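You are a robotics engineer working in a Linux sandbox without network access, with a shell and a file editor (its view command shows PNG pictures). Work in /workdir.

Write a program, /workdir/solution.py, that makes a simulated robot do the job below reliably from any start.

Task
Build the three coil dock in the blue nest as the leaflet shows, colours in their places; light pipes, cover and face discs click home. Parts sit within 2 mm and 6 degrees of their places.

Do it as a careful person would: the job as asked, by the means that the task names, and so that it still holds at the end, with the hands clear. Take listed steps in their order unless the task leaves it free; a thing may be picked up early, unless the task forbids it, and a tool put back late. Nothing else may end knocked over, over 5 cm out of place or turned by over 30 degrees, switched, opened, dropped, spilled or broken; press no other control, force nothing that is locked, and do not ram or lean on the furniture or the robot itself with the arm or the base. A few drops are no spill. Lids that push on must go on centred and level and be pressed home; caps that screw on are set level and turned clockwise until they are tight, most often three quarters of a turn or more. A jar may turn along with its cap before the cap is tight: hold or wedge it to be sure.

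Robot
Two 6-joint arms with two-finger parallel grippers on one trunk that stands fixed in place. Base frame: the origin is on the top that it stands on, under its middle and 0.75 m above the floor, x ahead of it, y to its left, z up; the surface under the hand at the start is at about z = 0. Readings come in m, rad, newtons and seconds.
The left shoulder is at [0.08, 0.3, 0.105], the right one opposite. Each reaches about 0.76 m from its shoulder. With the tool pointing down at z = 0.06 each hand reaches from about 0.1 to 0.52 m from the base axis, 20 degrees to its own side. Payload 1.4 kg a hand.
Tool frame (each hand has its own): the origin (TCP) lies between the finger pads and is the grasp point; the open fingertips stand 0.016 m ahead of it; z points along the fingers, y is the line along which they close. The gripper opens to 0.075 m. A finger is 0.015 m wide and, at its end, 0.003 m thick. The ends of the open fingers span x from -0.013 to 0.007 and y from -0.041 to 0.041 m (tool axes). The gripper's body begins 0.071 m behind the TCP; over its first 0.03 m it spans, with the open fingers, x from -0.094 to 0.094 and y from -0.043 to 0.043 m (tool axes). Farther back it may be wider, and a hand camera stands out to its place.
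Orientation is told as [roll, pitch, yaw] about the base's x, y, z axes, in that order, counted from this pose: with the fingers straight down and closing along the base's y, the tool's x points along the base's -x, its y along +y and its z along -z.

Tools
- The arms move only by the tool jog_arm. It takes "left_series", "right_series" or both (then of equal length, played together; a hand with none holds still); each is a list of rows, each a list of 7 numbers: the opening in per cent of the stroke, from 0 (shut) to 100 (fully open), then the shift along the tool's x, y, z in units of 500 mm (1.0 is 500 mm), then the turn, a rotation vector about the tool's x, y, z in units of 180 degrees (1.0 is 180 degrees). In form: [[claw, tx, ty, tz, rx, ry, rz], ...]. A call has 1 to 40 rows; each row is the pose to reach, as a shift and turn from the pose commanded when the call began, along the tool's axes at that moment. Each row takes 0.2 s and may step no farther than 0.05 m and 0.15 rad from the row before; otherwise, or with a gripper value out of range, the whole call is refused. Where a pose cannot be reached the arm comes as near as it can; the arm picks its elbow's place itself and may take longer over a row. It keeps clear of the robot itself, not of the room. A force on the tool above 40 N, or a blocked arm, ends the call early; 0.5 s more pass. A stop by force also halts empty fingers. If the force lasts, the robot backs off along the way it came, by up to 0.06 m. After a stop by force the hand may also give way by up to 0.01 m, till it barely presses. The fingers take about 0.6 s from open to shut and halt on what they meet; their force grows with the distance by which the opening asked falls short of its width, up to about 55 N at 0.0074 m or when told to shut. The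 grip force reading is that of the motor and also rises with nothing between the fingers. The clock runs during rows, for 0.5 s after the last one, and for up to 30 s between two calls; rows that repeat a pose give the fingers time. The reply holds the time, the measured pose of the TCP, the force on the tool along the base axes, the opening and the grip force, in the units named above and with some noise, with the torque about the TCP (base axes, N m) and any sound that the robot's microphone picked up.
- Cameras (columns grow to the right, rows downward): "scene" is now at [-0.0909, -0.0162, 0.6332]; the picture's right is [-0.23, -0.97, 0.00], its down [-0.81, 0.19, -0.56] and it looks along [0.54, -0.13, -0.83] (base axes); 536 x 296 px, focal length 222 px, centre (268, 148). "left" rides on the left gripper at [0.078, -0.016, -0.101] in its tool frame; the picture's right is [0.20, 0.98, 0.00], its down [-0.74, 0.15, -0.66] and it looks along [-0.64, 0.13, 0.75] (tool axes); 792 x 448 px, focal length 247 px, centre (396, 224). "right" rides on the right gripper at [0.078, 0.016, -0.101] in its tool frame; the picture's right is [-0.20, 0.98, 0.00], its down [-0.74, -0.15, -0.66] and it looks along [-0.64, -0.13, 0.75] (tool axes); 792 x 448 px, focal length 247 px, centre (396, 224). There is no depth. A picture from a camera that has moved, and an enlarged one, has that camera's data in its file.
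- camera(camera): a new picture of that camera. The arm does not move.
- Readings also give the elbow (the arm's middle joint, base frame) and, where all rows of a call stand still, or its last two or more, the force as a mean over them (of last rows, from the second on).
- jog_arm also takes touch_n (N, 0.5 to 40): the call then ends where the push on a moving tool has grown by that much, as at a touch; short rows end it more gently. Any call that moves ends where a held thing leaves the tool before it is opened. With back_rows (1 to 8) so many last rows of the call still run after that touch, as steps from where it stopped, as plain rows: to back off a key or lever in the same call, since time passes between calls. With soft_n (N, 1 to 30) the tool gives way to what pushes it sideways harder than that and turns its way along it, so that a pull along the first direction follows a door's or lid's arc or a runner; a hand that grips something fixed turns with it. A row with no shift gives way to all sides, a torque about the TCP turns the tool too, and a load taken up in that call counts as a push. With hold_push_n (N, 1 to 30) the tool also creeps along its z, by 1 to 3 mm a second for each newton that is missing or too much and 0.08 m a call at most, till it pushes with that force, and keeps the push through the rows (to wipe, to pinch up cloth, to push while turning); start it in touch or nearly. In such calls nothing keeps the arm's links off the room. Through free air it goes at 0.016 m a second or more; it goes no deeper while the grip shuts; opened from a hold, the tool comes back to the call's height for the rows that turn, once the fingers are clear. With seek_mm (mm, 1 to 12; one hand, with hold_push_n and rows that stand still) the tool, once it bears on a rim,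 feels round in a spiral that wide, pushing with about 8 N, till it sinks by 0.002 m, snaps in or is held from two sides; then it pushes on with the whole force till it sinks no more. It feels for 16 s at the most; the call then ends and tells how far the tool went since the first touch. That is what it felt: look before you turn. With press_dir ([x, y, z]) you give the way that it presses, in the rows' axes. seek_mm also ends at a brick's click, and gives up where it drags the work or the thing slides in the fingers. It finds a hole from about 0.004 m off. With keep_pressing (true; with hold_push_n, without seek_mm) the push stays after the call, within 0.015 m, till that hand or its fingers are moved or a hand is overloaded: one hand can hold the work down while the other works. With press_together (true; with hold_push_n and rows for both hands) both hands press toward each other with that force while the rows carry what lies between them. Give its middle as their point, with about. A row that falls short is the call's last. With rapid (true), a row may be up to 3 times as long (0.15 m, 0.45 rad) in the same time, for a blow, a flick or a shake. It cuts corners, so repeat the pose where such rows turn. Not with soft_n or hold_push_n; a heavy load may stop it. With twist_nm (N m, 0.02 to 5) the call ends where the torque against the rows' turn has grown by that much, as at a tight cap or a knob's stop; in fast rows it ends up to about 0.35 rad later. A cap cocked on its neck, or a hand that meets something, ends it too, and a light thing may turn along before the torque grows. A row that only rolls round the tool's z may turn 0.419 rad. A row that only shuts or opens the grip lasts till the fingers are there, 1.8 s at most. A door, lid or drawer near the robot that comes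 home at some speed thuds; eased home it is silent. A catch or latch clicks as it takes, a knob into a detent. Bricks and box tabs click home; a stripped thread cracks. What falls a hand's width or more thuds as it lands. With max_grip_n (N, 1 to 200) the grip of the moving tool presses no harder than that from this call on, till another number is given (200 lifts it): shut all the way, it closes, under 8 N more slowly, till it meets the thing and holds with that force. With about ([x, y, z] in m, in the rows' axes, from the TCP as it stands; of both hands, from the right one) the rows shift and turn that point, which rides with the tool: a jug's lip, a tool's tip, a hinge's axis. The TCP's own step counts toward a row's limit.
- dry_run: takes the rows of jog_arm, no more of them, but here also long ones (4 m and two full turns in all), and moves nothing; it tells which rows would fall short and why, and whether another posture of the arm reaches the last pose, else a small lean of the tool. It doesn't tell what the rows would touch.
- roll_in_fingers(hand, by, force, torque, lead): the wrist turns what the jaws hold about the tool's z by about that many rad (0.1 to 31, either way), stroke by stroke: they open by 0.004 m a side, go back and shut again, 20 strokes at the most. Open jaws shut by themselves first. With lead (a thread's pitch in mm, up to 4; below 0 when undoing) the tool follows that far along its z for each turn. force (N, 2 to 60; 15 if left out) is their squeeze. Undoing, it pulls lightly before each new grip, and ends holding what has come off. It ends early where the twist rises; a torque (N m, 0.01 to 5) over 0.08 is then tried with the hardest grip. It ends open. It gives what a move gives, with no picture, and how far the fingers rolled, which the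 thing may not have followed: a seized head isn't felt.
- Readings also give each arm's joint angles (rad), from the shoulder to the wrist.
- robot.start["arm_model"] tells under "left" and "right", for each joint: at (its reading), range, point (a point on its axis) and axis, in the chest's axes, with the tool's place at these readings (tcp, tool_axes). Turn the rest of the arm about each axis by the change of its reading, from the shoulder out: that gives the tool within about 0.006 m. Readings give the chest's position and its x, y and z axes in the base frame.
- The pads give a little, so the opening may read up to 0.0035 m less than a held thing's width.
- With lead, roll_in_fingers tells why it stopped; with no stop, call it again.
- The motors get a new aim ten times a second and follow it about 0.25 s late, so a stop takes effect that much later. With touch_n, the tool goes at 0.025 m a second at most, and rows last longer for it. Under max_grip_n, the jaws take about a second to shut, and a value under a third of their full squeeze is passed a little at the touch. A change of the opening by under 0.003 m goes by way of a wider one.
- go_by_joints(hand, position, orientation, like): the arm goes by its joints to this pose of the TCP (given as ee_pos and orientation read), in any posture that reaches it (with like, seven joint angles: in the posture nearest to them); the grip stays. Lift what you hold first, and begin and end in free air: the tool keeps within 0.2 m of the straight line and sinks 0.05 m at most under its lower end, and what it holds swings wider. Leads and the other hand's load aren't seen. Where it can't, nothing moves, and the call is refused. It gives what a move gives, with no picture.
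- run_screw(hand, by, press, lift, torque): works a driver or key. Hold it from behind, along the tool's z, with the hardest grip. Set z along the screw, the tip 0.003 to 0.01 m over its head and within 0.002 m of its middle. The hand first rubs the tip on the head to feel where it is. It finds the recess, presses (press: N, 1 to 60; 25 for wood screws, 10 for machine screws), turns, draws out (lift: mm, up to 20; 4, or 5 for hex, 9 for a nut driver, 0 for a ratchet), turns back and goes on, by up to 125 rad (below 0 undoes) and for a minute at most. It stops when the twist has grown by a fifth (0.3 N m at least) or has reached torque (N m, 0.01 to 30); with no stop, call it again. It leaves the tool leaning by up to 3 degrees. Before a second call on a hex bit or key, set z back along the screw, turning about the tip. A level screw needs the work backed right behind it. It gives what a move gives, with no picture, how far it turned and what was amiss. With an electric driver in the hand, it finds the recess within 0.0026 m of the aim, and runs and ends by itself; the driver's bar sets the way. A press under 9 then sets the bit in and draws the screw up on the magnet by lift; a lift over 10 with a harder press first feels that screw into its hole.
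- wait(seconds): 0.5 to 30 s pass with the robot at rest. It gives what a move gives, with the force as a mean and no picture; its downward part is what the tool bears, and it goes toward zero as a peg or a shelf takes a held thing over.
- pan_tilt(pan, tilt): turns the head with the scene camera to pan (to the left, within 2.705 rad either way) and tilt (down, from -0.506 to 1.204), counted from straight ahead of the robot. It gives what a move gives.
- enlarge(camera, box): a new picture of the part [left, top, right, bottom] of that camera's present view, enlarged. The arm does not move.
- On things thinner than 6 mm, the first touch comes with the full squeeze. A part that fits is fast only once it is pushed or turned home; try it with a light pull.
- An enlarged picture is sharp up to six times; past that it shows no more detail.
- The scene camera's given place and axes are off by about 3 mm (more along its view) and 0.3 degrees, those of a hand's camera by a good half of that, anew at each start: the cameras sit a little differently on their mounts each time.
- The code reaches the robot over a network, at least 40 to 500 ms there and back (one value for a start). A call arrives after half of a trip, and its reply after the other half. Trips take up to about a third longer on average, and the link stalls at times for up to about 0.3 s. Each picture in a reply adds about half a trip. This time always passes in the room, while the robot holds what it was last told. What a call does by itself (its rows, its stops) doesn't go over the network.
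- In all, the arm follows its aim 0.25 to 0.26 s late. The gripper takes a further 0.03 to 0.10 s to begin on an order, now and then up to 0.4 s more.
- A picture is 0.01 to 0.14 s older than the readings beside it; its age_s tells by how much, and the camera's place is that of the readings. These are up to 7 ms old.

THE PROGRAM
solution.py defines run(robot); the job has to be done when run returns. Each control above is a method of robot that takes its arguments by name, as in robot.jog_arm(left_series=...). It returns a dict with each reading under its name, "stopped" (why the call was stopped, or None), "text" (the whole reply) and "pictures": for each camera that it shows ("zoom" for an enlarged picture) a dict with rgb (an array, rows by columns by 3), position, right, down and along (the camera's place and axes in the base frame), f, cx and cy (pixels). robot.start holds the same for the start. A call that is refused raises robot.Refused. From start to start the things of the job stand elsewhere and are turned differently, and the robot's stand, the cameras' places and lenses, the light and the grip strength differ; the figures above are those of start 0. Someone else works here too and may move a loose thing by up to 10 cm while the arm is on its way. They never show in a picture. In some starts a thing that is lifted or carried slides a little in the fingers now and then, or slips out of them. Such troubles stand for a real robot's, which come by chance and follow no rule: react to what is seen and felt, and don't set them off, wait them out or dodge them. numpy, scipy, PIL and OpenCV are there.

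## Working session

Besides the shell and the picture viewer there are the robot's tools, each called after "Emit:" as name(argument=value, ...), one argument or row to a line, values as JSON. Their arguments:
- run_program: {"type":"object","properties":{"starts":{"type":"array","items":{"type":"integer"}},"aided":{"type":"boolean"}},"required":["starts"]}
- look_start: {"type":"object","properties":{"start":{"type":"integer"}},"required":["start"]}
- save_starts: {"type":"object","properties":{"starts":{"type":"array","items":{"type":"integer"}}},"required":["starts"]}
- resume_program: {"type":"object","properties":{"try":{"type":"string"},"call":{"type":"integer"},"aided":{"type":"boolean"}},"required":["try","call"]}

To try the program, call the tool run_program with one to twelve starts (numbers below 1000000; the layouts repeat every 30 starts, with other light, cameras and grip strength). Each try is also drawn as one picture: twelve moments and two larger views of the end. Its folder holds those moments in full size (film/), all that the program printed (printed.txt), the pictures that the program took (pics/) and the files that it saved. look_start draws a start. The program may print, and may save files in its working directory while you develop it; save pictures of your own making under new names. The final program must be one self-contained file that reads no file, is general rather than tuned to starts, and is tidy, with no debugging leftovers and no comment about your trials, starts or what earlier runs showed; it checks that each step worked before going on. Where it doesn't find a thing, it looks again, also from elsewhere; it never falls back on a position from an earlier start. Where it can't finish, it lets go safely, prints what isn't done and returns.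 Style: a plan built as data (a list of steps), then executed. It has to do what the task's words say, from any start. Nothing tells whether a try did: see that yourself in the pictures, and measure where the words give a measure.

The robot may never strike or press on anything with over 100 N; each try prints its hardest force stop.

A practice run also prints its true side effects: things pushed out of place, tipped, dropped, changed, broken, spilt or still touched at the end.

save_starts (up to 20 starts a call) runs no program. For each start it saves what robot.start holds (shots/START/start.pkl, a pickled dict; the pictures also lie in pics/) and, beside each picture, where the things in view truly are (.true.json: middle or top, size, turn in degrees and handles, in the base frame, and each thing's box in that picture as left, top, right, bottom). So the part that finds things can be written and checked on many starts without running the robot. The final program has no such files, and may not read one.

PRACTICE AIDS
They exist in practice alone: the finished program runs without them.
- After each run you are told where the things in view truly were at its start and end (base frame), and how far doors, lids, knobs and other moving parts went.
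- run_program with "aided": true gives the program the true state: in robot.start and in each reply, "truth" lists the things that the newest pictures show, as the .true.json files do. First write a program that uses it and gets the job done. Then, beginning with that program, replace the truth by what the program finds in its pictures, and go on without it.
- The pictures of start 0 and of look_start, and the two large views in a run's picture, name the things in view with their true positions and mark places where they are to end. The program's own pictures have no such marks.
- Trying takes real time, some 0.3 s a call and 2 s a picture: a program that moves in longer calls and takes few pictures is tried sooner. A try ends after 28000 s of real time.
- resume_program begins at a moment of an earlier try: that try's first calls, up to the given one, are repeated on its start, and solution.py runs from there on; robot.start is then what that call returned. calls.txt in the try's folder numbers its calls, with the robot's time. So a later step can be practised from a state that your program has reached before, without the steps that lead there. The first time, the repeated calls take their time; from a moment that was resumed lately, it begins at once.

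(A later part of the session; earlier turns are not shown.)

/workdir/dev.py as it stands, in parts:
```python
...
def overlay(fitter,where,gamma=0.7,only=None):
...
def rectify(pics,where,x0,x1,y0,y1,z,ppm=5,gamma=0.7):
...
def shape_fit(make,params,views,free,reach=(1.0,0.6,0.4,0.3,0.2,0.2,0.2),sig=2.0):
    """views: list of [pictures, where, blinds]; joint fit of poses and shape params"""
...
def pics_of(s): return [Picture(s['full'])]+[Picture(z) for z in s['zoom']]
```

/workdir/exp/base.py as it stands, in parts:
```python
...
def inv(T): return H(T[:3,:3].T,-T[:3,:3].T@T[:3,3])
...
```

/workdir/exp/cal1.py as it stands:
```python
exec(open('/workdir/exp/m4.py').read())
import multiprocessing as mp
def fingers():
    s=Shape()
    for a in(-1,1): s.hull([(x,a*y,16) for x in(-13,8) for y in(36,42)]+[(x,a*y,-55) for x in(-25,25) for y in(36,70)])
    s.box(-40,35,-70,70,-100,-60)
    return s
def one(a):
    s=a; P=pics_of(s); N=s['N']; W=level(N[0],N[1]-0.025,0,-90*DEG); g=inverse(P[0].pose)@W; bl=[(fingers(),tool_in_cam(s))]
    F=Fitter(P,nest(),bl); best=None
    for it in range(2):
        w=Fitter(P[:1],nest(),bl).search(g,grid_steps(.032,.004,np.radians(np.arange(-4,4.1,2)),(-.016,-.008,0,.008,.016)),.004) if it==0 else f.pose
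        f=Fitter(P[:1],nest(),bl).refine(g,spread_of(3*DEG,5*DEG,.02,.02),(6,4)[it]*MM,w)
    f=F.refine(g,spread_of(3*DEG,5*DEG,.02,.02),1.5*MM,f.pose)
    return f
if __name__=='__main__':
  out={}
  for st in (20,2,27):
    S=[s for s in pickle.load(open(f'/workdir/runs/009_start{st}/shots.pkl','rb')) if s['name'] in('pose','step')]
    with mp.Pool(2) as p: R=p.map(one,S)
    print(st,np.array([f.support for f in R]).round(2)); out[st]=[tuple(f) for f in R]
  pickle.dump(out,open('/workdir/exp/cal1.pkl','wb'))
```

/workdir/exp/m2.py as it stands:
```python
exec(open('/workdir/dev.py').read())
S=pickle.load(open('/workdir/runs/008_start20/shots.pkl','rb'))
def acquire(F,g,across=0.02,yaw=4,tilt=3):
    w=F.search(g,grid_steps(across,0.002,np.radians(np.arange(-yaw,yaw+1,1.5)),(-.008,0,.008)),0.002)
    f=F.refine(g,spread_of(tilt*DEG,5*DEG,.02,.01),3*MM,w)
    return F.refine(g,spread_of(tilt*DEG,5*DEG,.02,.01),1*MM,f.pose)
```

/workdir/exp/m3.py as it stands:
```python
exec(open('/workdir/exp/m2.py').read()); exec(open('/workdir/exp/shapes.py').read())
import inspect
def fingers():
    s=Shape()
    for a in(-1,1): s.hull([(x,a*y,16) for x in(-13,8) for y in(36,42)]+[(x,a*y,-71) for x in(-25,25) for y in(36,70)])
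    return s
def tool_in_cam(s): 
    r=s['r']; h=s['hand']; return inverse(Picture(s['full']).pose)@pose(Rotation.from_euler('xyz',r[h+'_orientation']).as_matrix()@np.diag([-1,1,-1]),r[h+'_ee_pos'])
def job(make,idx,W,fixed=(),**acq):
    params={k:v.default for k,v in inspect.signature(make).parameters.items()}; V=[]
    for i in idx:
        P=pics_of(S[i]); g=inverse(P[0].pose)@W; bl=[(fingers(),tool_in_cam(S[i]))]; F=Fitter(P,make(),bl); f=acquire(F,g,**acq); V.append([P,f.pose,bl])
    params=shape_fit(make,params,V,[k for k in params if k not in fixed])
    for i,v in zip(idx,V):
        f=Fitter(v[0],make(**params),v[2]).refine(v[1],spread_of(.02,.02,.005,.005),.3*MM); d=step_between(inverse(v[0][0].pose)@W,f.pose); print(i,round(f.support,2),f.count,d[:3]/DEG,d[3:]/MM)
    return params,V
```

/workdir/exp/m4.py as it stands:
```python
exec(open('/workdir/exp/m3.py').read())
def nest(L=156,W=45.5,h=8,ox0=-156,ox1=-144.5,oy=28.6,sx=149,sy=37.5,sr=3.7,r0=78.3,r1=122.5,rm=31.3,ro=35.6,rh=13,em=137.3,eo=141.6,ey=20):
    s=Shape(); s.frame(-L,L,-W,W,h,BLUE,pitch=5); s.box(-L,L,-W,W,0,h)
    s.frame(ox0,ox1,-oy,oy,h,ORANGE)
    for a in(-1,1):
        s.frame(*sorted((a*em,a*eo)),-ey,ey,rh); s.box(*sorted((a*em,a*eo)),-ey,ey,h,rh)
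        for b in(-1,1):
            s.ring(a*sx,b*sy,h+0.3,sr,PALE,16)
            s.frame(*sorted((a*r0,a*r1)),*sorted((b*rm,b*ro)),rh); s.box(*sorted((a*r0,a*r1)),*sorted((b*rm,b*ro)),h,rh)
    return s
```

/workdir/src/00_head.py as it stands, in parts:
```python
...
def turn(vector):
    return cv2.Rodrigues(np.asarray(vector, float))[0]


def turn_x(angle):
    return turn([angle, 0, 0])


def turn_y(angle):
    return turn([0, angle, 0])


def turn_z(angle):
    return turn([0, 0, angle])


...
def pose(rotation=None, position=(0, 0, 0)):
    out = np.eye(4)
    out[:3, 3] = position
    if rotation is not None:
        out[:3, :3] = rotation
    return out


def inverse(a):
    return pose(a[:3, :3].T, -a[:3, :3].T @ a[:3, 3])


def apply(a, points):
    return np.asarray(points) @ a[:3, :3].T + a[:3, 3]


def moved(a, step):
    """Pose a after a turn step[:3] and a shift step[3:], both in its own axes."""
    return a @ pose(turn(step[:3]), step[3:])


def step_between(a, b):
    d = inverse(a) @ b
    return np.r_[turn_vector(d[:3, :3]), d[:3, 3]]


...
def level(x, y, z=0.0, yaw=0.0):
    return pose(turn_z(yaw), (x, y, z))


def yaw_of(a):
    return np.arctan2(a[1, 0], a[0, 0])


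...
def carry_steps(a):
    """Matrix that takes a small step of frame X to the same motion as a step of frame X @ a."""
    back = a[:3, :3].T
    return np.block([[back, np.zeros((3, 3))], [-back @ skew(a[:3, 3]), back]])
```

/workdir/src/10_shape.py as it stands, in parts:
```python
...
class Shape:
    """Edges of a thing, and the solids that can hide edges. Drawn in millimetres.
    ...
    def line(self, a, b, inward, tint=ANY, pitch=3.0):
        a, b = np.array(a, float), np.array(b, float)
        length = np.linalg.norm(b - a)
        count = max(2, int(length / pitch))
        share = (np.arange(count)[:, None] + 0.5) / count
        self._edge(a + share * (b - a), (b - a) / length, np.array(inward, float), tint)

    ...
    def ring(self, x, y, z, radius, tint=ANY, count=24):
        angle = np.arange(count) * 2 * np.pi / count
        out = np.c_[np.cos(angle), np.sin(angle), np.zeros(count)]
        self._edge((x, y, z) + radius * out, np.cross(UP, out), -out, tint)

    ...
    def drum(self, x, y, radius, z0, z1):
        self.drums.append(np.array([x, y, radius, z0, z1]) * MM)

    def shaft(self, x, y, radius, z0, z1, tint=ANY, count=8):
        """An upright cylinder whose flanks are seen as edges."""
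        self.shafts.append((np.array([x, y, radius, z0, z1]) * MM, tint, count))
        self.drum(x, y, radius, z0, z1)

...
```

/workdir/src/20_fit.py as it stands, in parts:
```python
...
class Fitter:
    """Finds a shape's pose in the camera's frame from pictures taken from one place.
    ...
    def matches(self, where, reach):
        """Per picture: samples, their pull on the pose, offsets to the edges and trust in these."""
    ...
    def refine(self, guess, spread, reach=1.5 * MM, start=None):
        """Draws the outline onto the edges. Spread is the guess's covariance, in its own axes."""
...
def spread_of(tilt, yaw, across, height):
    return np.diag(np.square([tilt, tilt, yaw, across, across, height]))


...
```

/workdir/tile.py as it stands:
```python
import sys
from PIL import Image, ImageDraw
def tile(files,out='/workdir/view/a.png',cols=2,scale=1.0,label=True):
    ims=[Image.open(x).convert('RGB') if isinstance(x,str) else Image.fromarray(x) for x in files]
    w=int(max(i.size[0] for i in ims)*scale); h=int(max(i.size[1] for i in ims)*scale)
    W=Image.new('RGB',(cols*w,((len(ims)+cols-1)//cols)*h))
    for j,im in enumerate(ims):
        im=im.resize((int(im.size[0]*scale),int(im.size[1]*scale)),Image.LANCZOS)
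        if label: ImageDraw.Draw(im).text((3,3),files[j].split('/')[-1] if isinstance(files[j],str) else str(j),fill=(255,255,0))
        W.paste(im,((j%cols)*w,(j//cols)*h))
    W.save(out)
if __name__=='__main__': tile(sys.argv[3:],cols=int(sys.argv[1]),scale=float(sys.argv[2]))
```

```bash
cd /workdir; cat > src/30_arm.py <<'E'

# ---------------------------------------------------------------- the arms' kinematics

HANDS = ("left", "right")
SIDE = {"left": 1, "right": -1}
TOOL_DOWN = np.diag([-1.0, 1.0, -1.0])
UPPER_ARM, FOREARM, FOREARM_BEND, WRIST = 0.264, 0.2522, 0.2402, 0.074
WRIST_TO_TOOL = np.array([0.044, 0.0, 0.1664])
JOINT_LOW = np.array([-2.583, -1.535, 0.035, -1.535, 0.035, -2.059])
JOINT_HIGH = np.array([3.019, 2.059, 3.054, 1.535, 3.106, 2.059])


def column(hand):
    return np.array([0.06, 0.3 * SIDE[hand], 0.105])


def linkage(hand, q):
    """The tool's pose, and each joint's axis and a point on it."""
    side = SIDE[hand]
    forearm = FOREARM * np.array([-np.sin(FOREARM_BEND), 0, np.cos(FOREARM_BEND)])
    chain = [(column(hand), (0, 0, -side), q[0]), ((0.02, 0, 0), (0, 1, 0), q[1]),
             ((0, 0, UPPER_ARM), (0, 1, 0), q[2]), (forearm, (0, 1, 0), q[3] - np.pi),
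             ((0, 0, -WRIST), (side, 0, 0), q[4] - np.pi / 2), ((0, 0, 0), (0, 0, side), q[5])]
    frame, axes, points = np.eye(4), [], []
    for offset, axis, angle in chain:
        frame = frame @ pose(turn(angle * np.array(axis, float)), offset)
        axes.append(frame[:3, :3] @ axis)
        points.append(frame[:3, 3])
    return frame @ pose(TOOL_DOWN) @ pose(None, WRIST_TO_TOOL), np.array(axes), np.array(points)


def forward(hand, q):
    return linkage(hand, q)[0]


def joints_for(hand, tool):
    """Joint angles for a tool pose, elbow up; None if the arm is too short."""
    side, rotation = SIDE[hand], tool[:3, :3]
    wrist = tool[:3, 3] - rotation @ WRIST_TO_TOOL - column(hand)
    bearing = np.arctan2(wrist[1], wrist[0])
    local = turn_z(-bearing) @ rotation
    swing, pitch = np.arcsin(local[1, 2]), np.arctan2(-local[0, 2], -local[2, 2])
    roll = yaw_of((turn_y(pitch) @ turn_x(swing) @ TOOL_DOWN).T @ local)
    out = np.hypot(wrist[0], wrist[1]) - 0.02 + WRIST * np.sin(pitch)
    rise = wrist[2] + WRIST * np.cos(pitch)
    cosine = (out ** 2 + rise ** 2 - UPPER_ARM ** 2 - FOREARM ** 2) / (2 * UPPER_ARM * FOREARM)
    if abs(cosine) > 1:
        return None
    bend = np.arccos(cosine)
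    shoulder = np.arctan2(out, rise) - np.arctan2(FOREARM * np.sin(bend), UPPER_ARM + FOREARM * cosine)
    elbow = bend + FOREARM_BEND
    return np.array([-side * bearing, shoulder, elbow, pitch + np.pi - shoulder - elbow,
                     np.pi / 2 + side * swing, -side * roll])


def read_pose(reply, hand):
    rotation = Rotation.from_euler("xyz", reply[hand + "_orientation"]).as_matrix()
    return pose(rotation @ TOOL_DOWN, reply[hand + "_ee_pos"])

E
cat > exp/cal2.py <<'E'
exec(open('/workdir/exp/m4.py').read())
from scipy.optimize import least_squares
out=pickle.load(open('/workdir/exp/cal1.pkl','rb')); D={}
for st in out:
    S=[s for s in pickle.load(open(f'/workdir/runs/009_start{st}/shots.pkl','rb')) if s['name'] in('pose','step')]
    D[st]=[dict(h=s['hand'],name=s['name'],q=joints_for(s['hand'],read_pose(s['r'],s['hand'])),qc=joints_for(s['hand'],s['cmd']),M=inverse(tool_in_cam(s)),C=inverse(f[0]),I=f[1],sup=f[2],N=s['N']) for s,f in zip(S,out[st])]
    for h in HANDS:
        M=[d['M'] for d in D[st] if d['h']==h]; m=moved(M[0],np.mean([step_between(M[0],x) for x in M],0))
        for d in D[st]:
            if d['h']==h: d['M']=m
pickle.dump(D,open('/workdir/exp/cal2.pkl','wb'))
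E
python3 exp/cal2.py; cat > exp/cal3.py <<'E'
exec(open('/workdir/dev.py').read())
from scipy.optimize import least_squares
D=pickle.load(open('/workdir/exp/cal2.pkl','rb'))
def torq(h,q):
    T,ax,pt=linkage(h,q); W=pt[4]
    ms=[(1.5,(pt[1]+pt[2])/2,2),(1.0,(pt[2]+pt[3])/2,3),(.45,(pt[3]+pt[4])/2,4),(.4,W,5),(.7,apply(T,[-.035,0,-.10]),6)]
    t=np.zeros(6)
    for m,c,n in ms: t[:n]+=(np.cross(c-pt[:n],[0,0,-9.81*m])*ax[:n]).sum(1)
    return t
for st in D:
    for d in D[st]: d['t']=torq(d['h'],d['q'])
def run(st,mode):
    L=[d for d in D[st] if d['name']=='pose' and d['sup']>.6]
    def res(x,raw=False):
        N=level(.3+x[0],L[0]['N'][1]-.025+x[1],x[2],-90*DEG+x[3]); R=[]
        for d in L:
            k=4+18*(d['h']=='right'); o=x[k:k+6]; m=x[k+6:k+12]; c=x[k+12:k+18]
            q=d['q']+o+(c*d['t'] if mode>0 else 0)
            T=forward(d['h'],q); e=step_between(moved(T@d['M'],m)@inverse(d['M']),N@d['C']@inverse(d['M'])); R.append(e/[DEG,DEG,DEG,MM,MM,MM])
        R=np.array(R)
        if raw: return R
        pr=np.r_[x[:4]/[.005,.005,.003,.01],np.tile(1/np.r_[[.05]*6,[.003]*3,[.002]*3,[.03]*6],2)*x[4:]]
        return np.r_[(R/[.2,.2,.2,.7,.7,.7]).ravel(),pr]
    r=least_squares(res,np.zeros(40),loss='soft_l1'); R=res(r.x,True); x=r.x
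    print(st,mode,'nest',x[:4]*1000,'med',np.median(np.abs(R),0)*1.48)
    for k in(4,22): print('   off',x[k:k+6]/DEG,'mount',x[k+6:k+9]/DEG,x[k+9:k+12]*1000,'c',x[k+12:k+18]*1000 if mode else '')
    return R,L
if __name__=='__main__':
  for st in D:
    for mode in(0,1): R,L=run(st,mode)
E
python3 exp/cal3.py
```

```text
20 0 nest [-4.355  4.79  -1.516 -0.767] med [0.422 0.308 0.223 1.046 0.832 1.261]
   off [ 0.192  1.208 -1.174  2.06   1.43  -0.448] mount [ 0.329 -0.001  0.014] [-0.759  1.18   0.764] c 
   off [ 0.071  0.711  0.629  0.572  0.43  -2.498] mount [0.409 0.048 0.044] [-0.618  1.992 -6.186] c 
20 1 nest [-5.781  5.44  -1.806 -0.82 ] med [0.448 0.314 0.197 1.167 0.618 1.345]
   off [ 0.311  0.21  -2.558  1.854  1.366 -0.347] mount [0.272 0.081 0.081] [-0.475  0.479  1.436] c [ 0.     1.068  6.352  7.656 24.74  -0.042]
   off [ 0.25  -0.184 -2.169  0.783  0.453 -2.306] mount [0.436 0.071 0.059] [-0.413  0.702 -4.489] c [-0.     1.372  9.309  5.575 -2.766 -0.766]
2 0 nest [-0.013  3.77  -0.233 -2.534] med [0.493 0.45  0.177 1.287 0.739 1.288]
   off [ 1.052  0.998 -0.968  0.754  2.894  1.842] mount [ 0.219  0.028 -0.002] [ 0.911 -0.376  2.572] c 
   off [-0.481  0.958 -0.606  2.053  1.837  3.112] mount [0.462 0.143 0.098] [ 0.962 -2.134 -0.005] c 
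2 1 nest [-1.498  2.991  0.6   -5.436] med [0.564 0.354 0.177 1.304 0.78  1.046]
   off [1.318 0.544 1.874 0.728 2.871 1.936] mount [0.202 0.054 0.018] [0.926 0.327 1.964] c [ -0.      0.753  -9.198   5.626 -15.211  -1.022]
   off [-0.376 -0.176 -0.105  2.38   1.819  3.37 ] mount [0.368 0.113 0.082] [ 0.914 -3.843  1.605] c [ 0.     1.263 -2.004 16.828 37.052 -1.374]
27 0 nest [ 7.112  4.426  0.388 -7.835] med [0.343 0.401 0.187 0.997 1.009 2.25 ]
   off [ 1.124  0.306 -0.711 -1.423  1.768  0.481] mount [ 0.165 -0.174 -0.228] [ 2.217 -1.737 -0.842] c 
   off [-1.265  0.506  0.135 -0.334 -1.442  1.628] mount [ 0.178  0.024 -0.003] [ 1.753 -1.386 -2.656] c 
27 1 nest [ 6.279  4.749  0.989 -8.416] med [0.358 0.428 0.199 0.748 0.854 1.371]
   off [ 1.165 -0.325  1.574 -1.207  1.709  0.496] mount [ 0.128 -0.128 -0.168] [ 2.112 -2.489 -0.158] c [ 0.     0.888 -8.027 21.244 18.42   0.604]
   off [-1.151 -1.013 -2.232 -0.212 -1.436  1.777] mount [ 0.178  0.016 -0.009] [ 1.726 -1.949 -2.001] c [-0.     2.538  7.754  4.781  2.086 -0.706]
```

```bash
cd /workdir; cat > exp/cal4.py <<'E'
exec(open('/workdir/exp/cal1.py').read().split("if __name__")[0])
out=pickle.load(open('/workdir/exp/cal1.pkl','rb')); V=[]; idx=[]
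def nest(L=156,W=45.5,h=8,ox0=-156,ox1=-144.5,oy=28.6,sx=149,sy=37.5,sr=3.7,r0=78.3,r1=122.5,rm=31.3,ro=35.6,rh=13,em=137.3,eo=141.6,ey=20,sz=8.3,oz=8.1,b=0):
    s=Shape(); s.frame(-L,L,-W,W,h,BLUE,pitch=5); s.box(-L,L,-W,W,b,h);  s.frame(-L,L,-W,W,b,pitch=10)
    s.frame(ox0,ox1,-oy,oy,oz,ORANGE)
    for a in(-1,1):
        s.frame(*sorted((a*em,a*eo)),-ey,ey,rh); s.box(*sorted((a*em,a*eo)),-ey,ey,h,rh)
        for b in(-1,1):
            s.ring(a*sx,b*sy,sz,sr,PALE,16)
            s.frame(*sorted((a*r0,a*r1)),*sorted((b*rm,b*ro)),rh); s.box(*sorted((a*r0,a*r1)),*sorted((b*rm,b*ro)),h,rh)
    return s
for st in (2,27):
    S=[s for s in pickle.load(open(f'/workdir/runs/009_start{st}/shots.pkl','rb')) if s['name'] in('pose','step')]
    for s,f in zip(S,out[st]):
        if s['name']=='pose' and f[2]>.8 and len(s['zoom'])==2: V.append([pics_of(s),f[0],[(fingers(),tool_in_cam(s))]])
print(len(V)); V=V[::2]
params={k:v.default for k,v in inspect.signature(nest).parameters.items()}
p=shape_fit(nest,params,V,[k for k in params if k not in('sx','h')],reach=(.8,.5,.4,.3,.3,.2,.2,.2))
v=V[3]; pics=v[0]
tile([rectify(pics,v[1],-160,-60,-50,50,8,7),rectify(pics,v[1],60,160,-50,50,8,7)])
E
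python3 exp/cal4.py
python3 - <<'E'
exec(open('/workdir/dev.py').read())
D=pickle.load(open('/workdir/exp/cal2.pkl','rb'))
for st in (2,27):
  for h in HANDS:
    L=[d for d in D[st] if d['name']=='step' and d['h']==h]; d0=L[0]; T0=forward(h,d0['q']); V0=d0['C']@inverse(d0['M']); print(st,h)
    _,ax,pt=linkage(h,d0['q']); J=np.vstack([ax.T,np.cross(ax,T0[:3,3]-pt).T]); J=np.kron(np.eye(2),T0[:3,:3].T)@J
    for d in L[1:]:
        a=step_between(T0,forward(h,d['q'])); b=step_between(V0,d['C']@inverse(d['M']))
        if h=='right' or st==2: print((a[3:]/MM).round(1),((b-a)[:3]/DEG).round(2),((b-a)[3:]/MM).round(2),'dq',(np.linalg.solve(J,b-a)*1000).round(1),'lag',((d['qc']-d['q'])*1000).round(0))
E
```

```text
26
L=156.64(0.08) W=45.41(0.03) ox0=-156.00(0.27) ox1=-144.61(0.28) oy=28.37(0.09) sy=37.49(0.05) sr=3.81(0.03) r0=78.96(0.07) r1=123.29(0.08) rm=31.26(0.03) ro=35.74(0.03) rh=12.32(0.05) em=138.61(0.07) eo=142.98(0.08) ey=20.19(0.08) sz=9.54(0.09) oz=9.22(0.20) b=0.02(0.16)
2 left
[-2.2  1.7  0.6] [ 0.05 -0.01  0.16] [-0.64 -0.81 -0.2 ] dq [ 3.4  1.  -2.2  1.1 -0.2  0.6] lag [-6.  3. -6. -1. -5. -6.]
[-5.3  4.6  2.2] [0.06 0.07 0.1 ] [-0.75 -1.3  -0.18] dq [ 5.2  2.2 -3.3  2.4  0.3  3.3] lag [-5.  1. -8.  3. -5. -7.]
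[-3.8  3.2  1.9] [ 0.03 -0.01  0.04] [-0.1  -0.5   0.11] dq [ 1.7 -0.2  0.6 -0.5 -0.2  1. ] lag [-2. -6. -1.  3. -4. -4.]
[-1.2  0.5  0.8] [-0.05  0.05 -0.11] [-0.04 -0.08 -0.13] dq [ 0.7  0.5 -1.   1.   1.3  2.7] lag [-3. -5.  0.  2. -3.  0.]
[ 1.   3.4 -0.2] [ 0.04 -0.02  0.16] [-0.25 -1.02  0.03] dq [ 3.8 -0.5  0.4 -0.2 -0.2  1. ] lag [-4. -3.  0.  3. -6. -9.]
[ 4.2  6.1 -0.4] [0.01 0.11 0.09] [-0.35 -0.71  0.12] dq [ 3.4  2.2 -1.9  1.4  0.9  1.7] lag [-5.  0. -4.  4. -7. -8.]
[ 3.4  3.3 -0.3] [-0.12 -0.06 -0.1 ] [-0.06  0.33 -0.  ] dq [-0.3 -0.8  0.8 -1.5  1.7  1.6] lag [-2.  4. -7.  1. -4.  1.]
[-0.   0.7 -0.7] [ 0.01 -0.08 -0.06] [-0.24  0.05 -0.46] dq [-0.5 -0.8 -1.2  0.8 -0.6  0.6] lag [-1.  4. -3. -0. -4.  2.]
[-0.8  0.8 -3.8] [ 0.02 -0.   -0.05] [-0.05  0.11 -0.25] dq [-0.7  0.1 -1.1  1.1 -0.5  0.2] lag [-1.  3. -5.  3. -4.  2.]
[-2.1  0.2 -7.4] [ 0.11 -0.04 -0.1 ] [ 0.12  0.62 -0.18] dq [-3.8  0.1 -0.8  0.8 -2.6 -2. ] lag [-4.  1. -4.  4. -4. -1.]
[-1.4  0.3 -5.6] [ 0.01 -0.07 -0.05] [-0.07  0.24 -0.11] dq [-1.2 -0.7  0.2 -0.6 -0.7 -0.2] lag [-2.  2.  3. -6. -2. -0.]
[-0.5 -0.  -1.7] [-0.01 -0.05 -0.11] [-0.01  0.21 -0.4 ] dq [-1.2 -1.  -0.7  0.8 -0.3  0.8] lag [-4.  1.  4. -8. -3. -0.]
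2 right
[-3.8 -2.3  0.4] [-0.01 -0.03  0.06] [-0.25  0.32 -0.39] dq [ 0.6  0.  -1.8  1.1  0.1  1.6] lag [-2.  1.  0.  0. -3. -2.]
[-6.9 -5.3  1.4] [-0.11 -0.26  0.05] [-0.2   0.32 -0.17] dq [ 0.3 -3.8  4.6 -5.5 -0.9  0.9] lag [-1.  1.  0.  1. -4. -5.]
[-3.  -4.2  2. ] [-1.28 -0.01  0.15] [-0.45 -2.64 -0.69] dq [-16.9  -5.4   4.5  -4.1 -26.  -14. ] lag [ 3. -5.  2. -4. -1.  1.]
[-0.7 -1.3  0.9] [ 0.09 -0.04  0.26] [-0.38 -1.65  0.47] dq [-4.3  0.2  1.1 -1.9  0.7  0.3] lag [ 3. -7.  7. -6.  1.  8.]
[-2.7  1.6 -0.2] [ 0.04 -0.04  0.3 ] [-0.37 -1.34 -0.08] dq [-3.9 -0.4 -0.1 -0.2 -0.2  1.4] lag [ 3.  5. -4.  1.  2.  9.]
[-5.9  5.6 -0.1] [ 0.06 -0.23  0.29] [ 0.11 -1.49 -0.1 ] dq [-3.6 -5.3  7.2 -5.8  0.8  1.3] lag [ 2.  4.  0. -1.  3.  8.]
[-3.4  3.4  1.2] [0.02 0.04 0.06] [0.25 0.29 0.09] dq [0.8 0.1 0.4 0.3 0.4 1.9] lag [-0. -6.  7. -6.  1.  1.]
[ 0.7  0.4 -0.1] [0.02 0.01 0.  ] [0.22 0.14 0.04] dq [ 0.6 -0.4  0.8 -0.2  0.4  0.6] lag [-1. -2.  3. -8.  0. -5.]
[-0.8  0.3 -3.4] [ 0.05 -0.08  0.05] [ 0.31 -0.03  0.21] dq [ 0.5 -2.   3.9 -3.1  1.3  1.3] lag [-0.  0. -2. -0.  1. -4.]
[-1.9  0.7 -7.3] [ 0.04 -0.11  0.04] [ 0.25 -0.49  0.26] dq [-0.8 -2.6  4.8 -4.   0.9 -0.2] lag [-1.  1. -3.  2.  1. -5.]
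[-0.9  0.1 -4.6] [-0.04 -0.06  0.03] [ 0.08  0.02 -0.18] dq [-0.1 -1.6  1.6 -1.2 -0.5  0.3] lag [-1.  1.  1. -5. -1. -4.]
[-0.5  0.1 -1.9] [ 0.06 -0.15 -0.  ] [ 0.02  0.06 -0.1 ] dq [ 0.8 -2.4  3.1 -3.   1.7  0.6] lag [ 0.  2.  5. -9.  1. -5.]
27 left
27 right
[-4.2 -2.8 -0. ] [-0.09 -0.14 -0.12] [0.13 0.82 0.04] dq [ 1.8 -2.8  3.9 -3.7 -1.2 -0.2] lag [ 0.  2.  6. -7. -4. -5.]
[-7.6 -4.8  0.1] [-0.19 -0.07 -0.16] [-0.29  0.85  0.26] dq [ 1.   0.1  0.7 -2.4 -3.2 -1.8] lag [-1.  2.  6. -5. -6. -6.]
[-4.  -3.4  1.2] [-0.11  0.02  0.13] [-0.42 -0.91  0.45] dq [-3.5  1.6 -0.6 -0.9 -2.1 -1.3] lag [ 1. -3.  8. -9. -5.  1.]
[-0.5 -0.5  1.7] [-0.09 -0.06  0.11] [ 0.17 -1.23  0.42] dq [-4.  -2.3  4.8 -3.8 -1.7 -2.1] lag [-0. -5.  7. -9. -5.  3.]
[-3.2  2.1  1.4] [-0.06 -0.12  0.12] [ 0.08 -0.6   0.28] dq [-2.2 -2.5  4.5 -4.1 -1.  -0. ] lag [ 1.  0.  2. -4. -3.  6.]
[-6.   5.5  2.2] [-0.06 -0.1   0.1 ] [ 0.18 -0.87  0.22] dq [-2.8 -2.7  4.6 -3.7 -1.1 -1.1] lag [ 1.  1. -1.  0. -3.  6.]
[-3.5  2.9  2.6] [-0.01 -0.1  -0.12] [0.46 0.98 0.82] dq [ 2.9 -2.8  7.2 -6.2  0.2  0.7] lag [ 0. -6.  6. -6. -2.  0.]
[-0.9 -0.   2.1] [-0.06 -0.03 -0.16] [0.54 0.91 0.5 ] dq [ 2.3 -2.2  5.2 -3.7 -0.9 -0.5] lag [ 0. -6.  8. -8. -4. -6.]
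[-1.9 -0.1 -0.6] [-0.03 -0.04 -0.15] [0.21 0.89 0.35] dq [ 2.5 -0.9  2.7 -2.4 -0.2 -0.1] lag [ 1. -7.  4. -1. -3. -5.]
[-1.8  0.2 -5.2] [-0.05 -0.13  0.01] [-0.01  0.57  0.55] dq [ 1.2 -1.8  4.5 -5.1 -0.5  1.4] lag [-0. -6.  4. -3. -3. -3.]
[-1.3  0.7 -3.3] [ 0.01 -0.14 -0.01] [0.18 0.03 0.43] dq [ 0.3 -2.9  5.7 -5.2  0.4  0.2] lag [ -2.  -5.  11. -11.  -3.  -5.]
[-0.8  0.1  1.1] [ 0.01 -0.13  0.  ] [0.2  0.47 0.41] dq [ 1.4 -2.6  5.1 -4.7  0.5  1.4] lag [-0. -4.  8. -9. -3. -3.]
```

View /workdir/view/a.png

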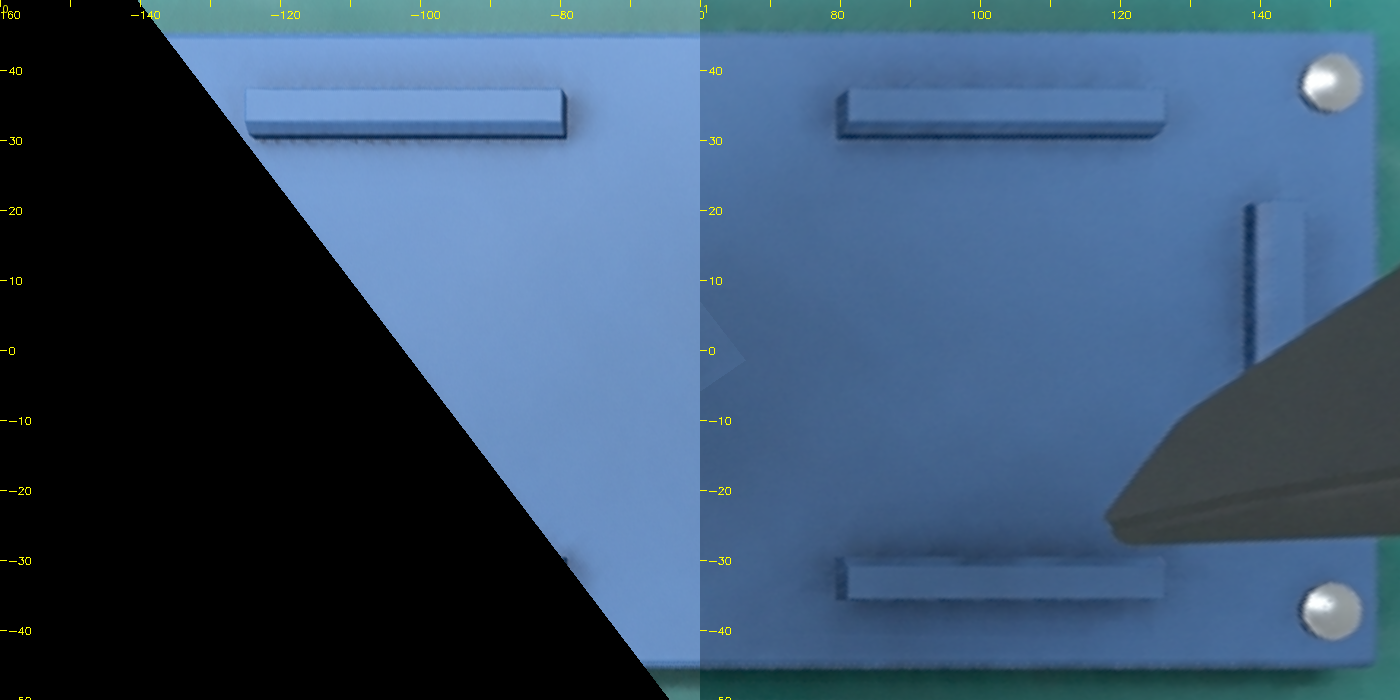

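```bash
cd /workdir
cat > exp/fing.py <<'E'
exec(open('/workdir/exp/m3.py').read())
def finger(w,ax=-6,az=16,bx=-12.6,bz=10,cx=-40,cz=-27,dy=1.8,dz=11,ey=6.3,ez=-14,fy=21,fz=-48):
    s=Shape()
    for a in(-1,1):
        s.line((ax-1,a*w,az-1),(bx+.5,a*w,bz+.5),(0,0,-1),DARK,1.2); s.line((bx-1,a*w,bz-1),(cx,a*w,cz),(1,0,0),DARK,2)
        s.line((6,a*(w+dy),dz),(6,a*(w+ey),ez),(0,-a,0),DARK,1.5); s.line((6,a*(w+ey),ez),(6,a*(w+fy),fz),(0,-a,0),DARK,2)
    return s
G=[]
for st in (20,2,27):
    S=pickle.load(open(f'/workdir/runs/009_start{st}/shots.pkl','rb'))
    for h in HANDS:
        L=[s for s in S if s['name']=='finger' and s['hand']==h]
        g=tool_in_cam(L[0]); G.append(dict(g=g,w=g,v=[(pics_of(s),500*s['r'][h+'_gripper_width']) for s in L[:2]]))
par={k:v.default for k,v in inspect.signature(finger).parameters.items() if k!='w'}; free=['az','bz','cx','dy','ey','ez','fy']; n=len(free); p0=dict(par)
for reach in (1.5,1.2,1,.8,.6,.4,.3,.2,.2,.2):
    A=np.eye(n)/9; b=np.array([(p0[k]-par[k])/9 for k in free]); keep=[]
    for g in G:
        Hh=np.zeros((6+n,6+n)); gg=np.zeros(6+n)
        for pics,w in g['v']:
            sh=finger(w,**par); base=np.vstack(sh.edges); D=[]
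            for k in free:
                r=np.vstack(finger(w,**{**par,k:par[k]+1e-7}).edges); D.append((r[:,:3]-base[:,:3])/1e-7)
            D=np.array(D); index={tuple(r):i for i,r in enumerate(base)}
            for pic,rows,pull,miss,trust,sigma in Fitter(pics,sh).matches(g['w'],reach*MM):
                i=[index[tuple(r)] for r in rows]; J=np.c_[pull,np.einsum('knj,nj->nk',D[:,i],pull[:,3:])]; wt=trust/(sigma+.5)**2
                Hh+=(J*wt[:,None]).T@J; gg+=J.T@(wt*miss)
        c=carry_steps(g['g']); Pi=np.linalg.inv(c@spread_of(.17*DEG,.17*DEG,1.5*MM,1.5*MM)@c.T)
        K=np.linalg.solve(Hh[:6,:6]+Pi,np.c_[Hh[:6,6:],gg[:6]-Pi@step_between(g['g'],g['w'])])
        A+=Hh[6:,6:]-Hh[6:,:6]@K[:,:n]; b+=gg[6:]-Hh[6:,:6]@K[:,n]; keep.append(K)
    d=np.linalg.solve(A,b)
    for k,x in zip(free,d): par[k]+=x
    for g,K in zip(G,keep): g['w']=moved(g['w'],K[:,n]-K[:,:n]@d)
print({k:round(float(v),2) for k,v in par.items()})
o=[]
for g in G:
    d=step_between(g['g'],g['w']); R=[]
    for pics,w in g['v']:
        c=carry_steps(g['g']); f=Fitter(pics,finger(w,**par)).refine(g['g'],c@spread_of(.17*DEG,.17*DEG,1.5*MM,1.5*MM)@c.T,2*MM); R+=[step_between(g['g'],f.pose)[3:]/MM,round(f.support,2)]
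    print(d[:3]/DEG,d[3:]/MM,*R)
for g in G[4:]:
    pics,w=g['v'][0]; o.append(overlay(Fitter(pics,finger(w,**par)),g['w'])[0])
tile(o)
E
python3 exp/fing.py
cat > exp/small.py <<'E'
exec(open('/workdir/exp/m3.py').read())
def disc(R=22,r=4.6,h=2.4,tint=0):
    s=Shape(); s.ring(0,0,h,R,count=48); s.ring(0,0,h,r,count=20); s.drum(0,0,R,0,h); return s
def tray(f=22,fh=4.6,b=21.5,y=18,r=14.5,bi=18.5,yi=15,ri=11.5,hub=8,ch=4.6,fz=17.4,L=110,W=68,pz=3):
    s=Shape(); s.frame(-L,L,-W,W,pz,BRIGHT,pitch=6)
    for x in(-75,0,75): s.ring(x,-38,fz,f,DARK,48); s.ring(x,-38,fz,fh,count=16); s.drum(x,-38,f,15,fz)
    for x,R,Ri in((-75,r,ri),(0,b,bi),(75,y,yi)): s.ring(x,38,19,R,count=48); s.ring(x,38,19,Ri,count=48); s.ring(x,38,19,hub); s.ring(x,38,19,ch,count=16); s.drum(x,38,R,15,19)
    return s
def fan(a=13,i=11.3,hub=4.7,hz=13,h=13):
    s=Shape(); s.frame(-a,a,-a,a,h,DARK,1.5,2); s.frame(-i,i,-i,i,h,ANY,1.5,2); s.frame(-a,a,-a,a,0,ANY,1.5,2); s.box(-a,a,-a,a,0,h-.3); s.ring(0,0,hz,hub,ORANGE); return s
def pipe(r=5,t=3.3,z=22.5,b=1.2,rb=3.8):
    s=Shape(); s.shaft(0,0,r,b,z,PALE,12); s.ring(0,0,z,r); s.ring(0,0,24,t,count=16); s.ring(0,0,b,r,PALE); return s
o=[]
p,V=job(tray,range(14,17),level(.275,-.38,0,-90*DEG)); 
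v=V[1]; o.append(overlay(Fitter(v[0],tray(**p),v[2]),v[1])[0])
p,V=job(fan,(17,18),level(.508,-.383,0,-130*DEG),('h',)); v=V[1]; o.append(overlay(Fitter(v[0],fan(**p),v[2]),v[1])[0])
p,V=job(pipe,(21,22),level(.416,-.028,0,0),('r',)); v=V[1]; o.append(overlay(Fitter(v[0],pipe(**p),v[2]),v[1])[0])
s=Shape(); s.ring(0,0,10,4.5,DARK); s.ring(0,0,10,17,BRIGHT,80)
P=pics_of(S[19]); g=inverse(P[0].pose)@level(.389,-.537); f=acquire(Fitter(P,s),g); o.append(rectify(P,f.pose,-35,35,-20,20,10,11))
tile(o,'/workdir/view/b.png')
E
python3 exp/small.py
```

```text
{'ax': -6.0, 'az': 12.69, 'bx': -12.6, 'bz': 6.44, 'cx': -36.16, 'cz': -27.0, 'dy': 3.03, 'dz': 11.0, 'ey': 7.38, 'ez': -13.4, 'fy': 21.84, 'fz': -48.0}
[ 0.026  0.004 -0.024] [ 2.926 -0.222 -0.009] [ 2.815 -0.188  0.126] 0.92 [ 3.558 -0.36  -1.364] 0.88
[ 0.081 -0.011  0.069] [-1.996 -0.667  2.983] [-2.094 -0.754  3.028] 0.95 [-1.073 -0.456  1.131] 0.91
[ 0.167 -0.123  0.121] [ 2.929 -0.799 -3.412] [ 2.818 -0.851 -3.195] 0.93 [ 3.119 -0.844 -3.763] 0.89
[-0.102  0.024 -0.134] [-0.622 -1.306 -1.251] [-0.648 -1.277 -1.087] 0.93 [-0.761 -1.313 -1.134] 0.89
[ 0.078 -0.049  0.28 ] [-0.809 -1.082 -0.894] [-0.849 -1.159 -0.708] 0.93 [-1.005 -1.072 -0.6  ] 0.92
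[-0.173  0.007 -0.027] [-1.716 -2.571  0.423] [-1.819 -2.56   0.651] 0.91 [-1.391 -2.482 -0.352] 0.9
f=22.09(0.02) fh=4.37(0.03) b=21.41(0.03) y=17.97(0.04) r=14.32(0.04) bi=18.44(0.03) yi=14.87(0.04) ri=11.48(0.04) hub=7.94(0.03) ch=4.33(0.04) fz=16.96(0.14) L=108.07(0.18) W=68.00(0.10) pz=3.45(0.30)
14 0.96 475 [ 0.983 -1.811 -2.561] [12.682  2.258 -2.573]
15 0.96 575 [ 1.437 -1.487 -2.321] [ 6.645  4.495 -3.198]
16 0.95 532 [ 1.737 -0.841 -2.233] [ 1.491  3.613 -2.873]
a=11.88(0.21) i=10.94(0.19) hub=4.37(0.09) hz=12.59(0.13)
17 0.92 133 [ 4.323  1.249 -2.433] [-0.397  5.975 12.558]
18 0.9 146 [ 0.486 -0.614 -2.607] [2.835 1.171 8.914]
t=3.74(0.06) z=21.29(0.18) b=0.53(0.70) rb=3.80(2.00)
21 0.9 78 [ 1.717 -1.904  0.006] [6.212 8.924 4.641]
22 0.91 77 [ 2.16  -1.581  0.001] [0.586 9.722 3.237]
```

View /workdir/view/a.png

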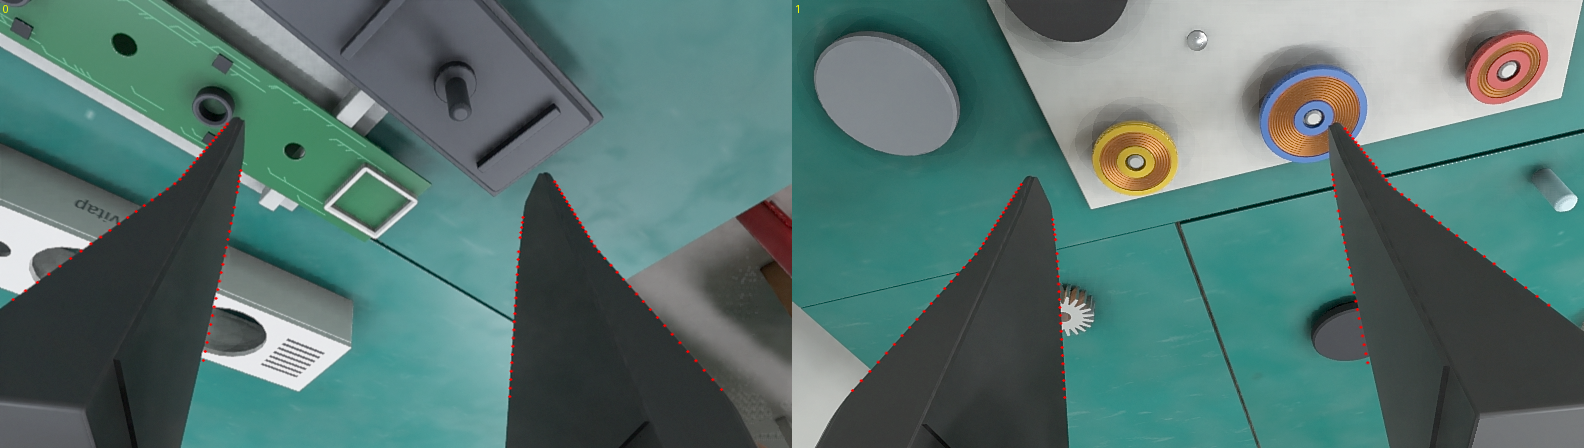

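View /workdir/view/b.png

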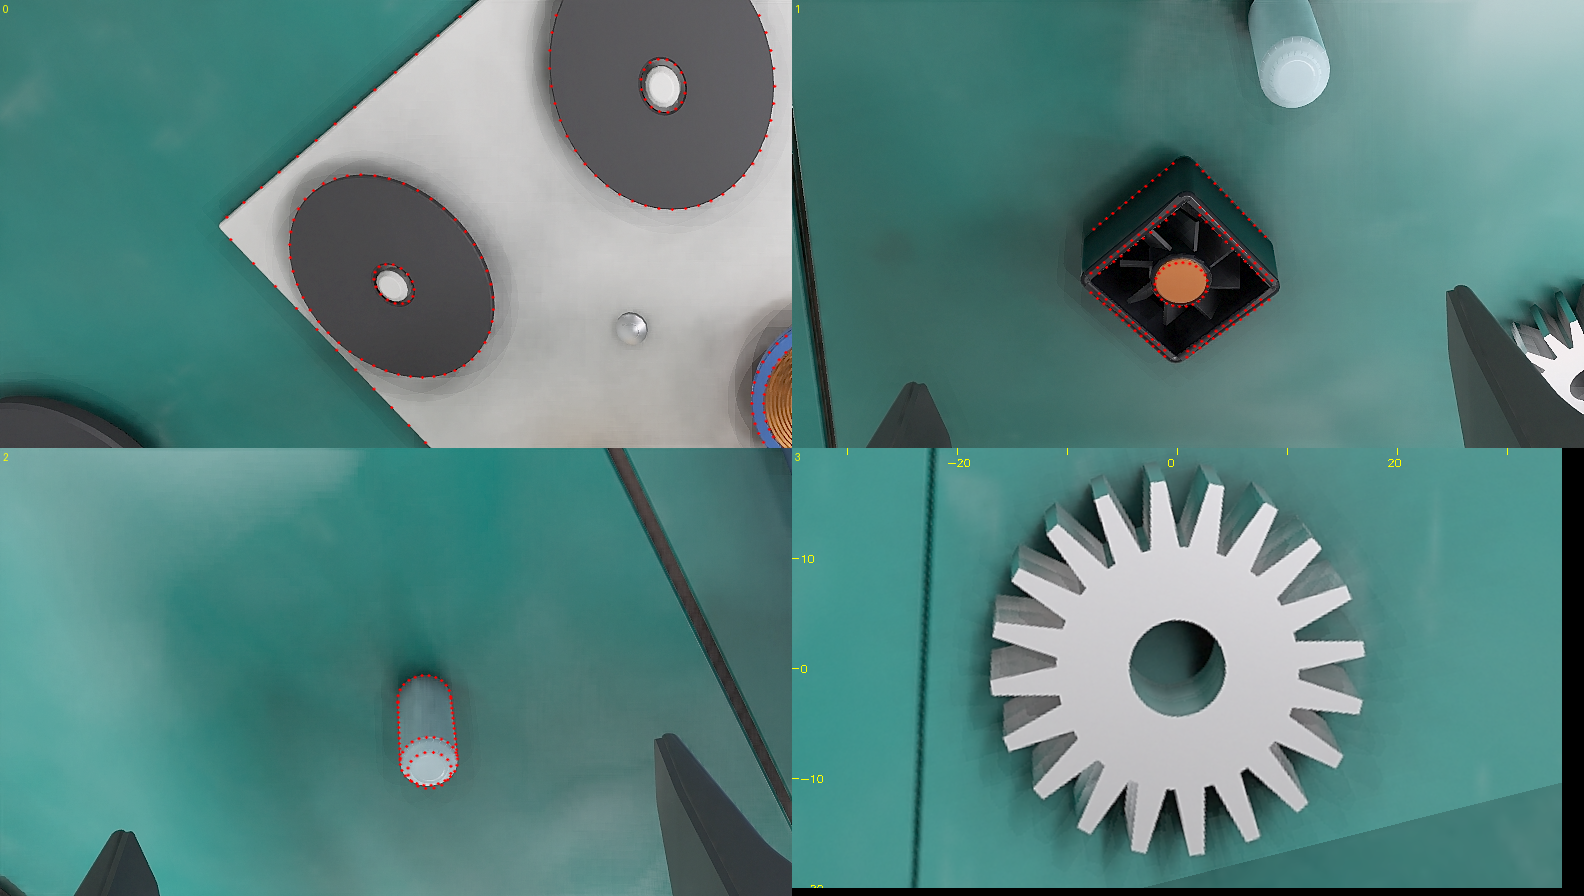

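```bash
cd /workdir; ls . src exp
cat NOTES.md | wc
```

```text
.:
NOTES.md
dev.py
exp
pics
runs
shots
solution.py
src
start0
tile.py
view

exp:
base.py
cal1.pkl
cal1.py
cal2.pkl
cal2.py
cal3.py
cal4.py
e1.py
e2.py
e3.py
fing.py
m1.py
m2.py
m3.py
m4.py
shapes.py
small.py

src:
00_head.py
10_shape.py
20_fit.py
30_arm.py
     20     512    3349
```

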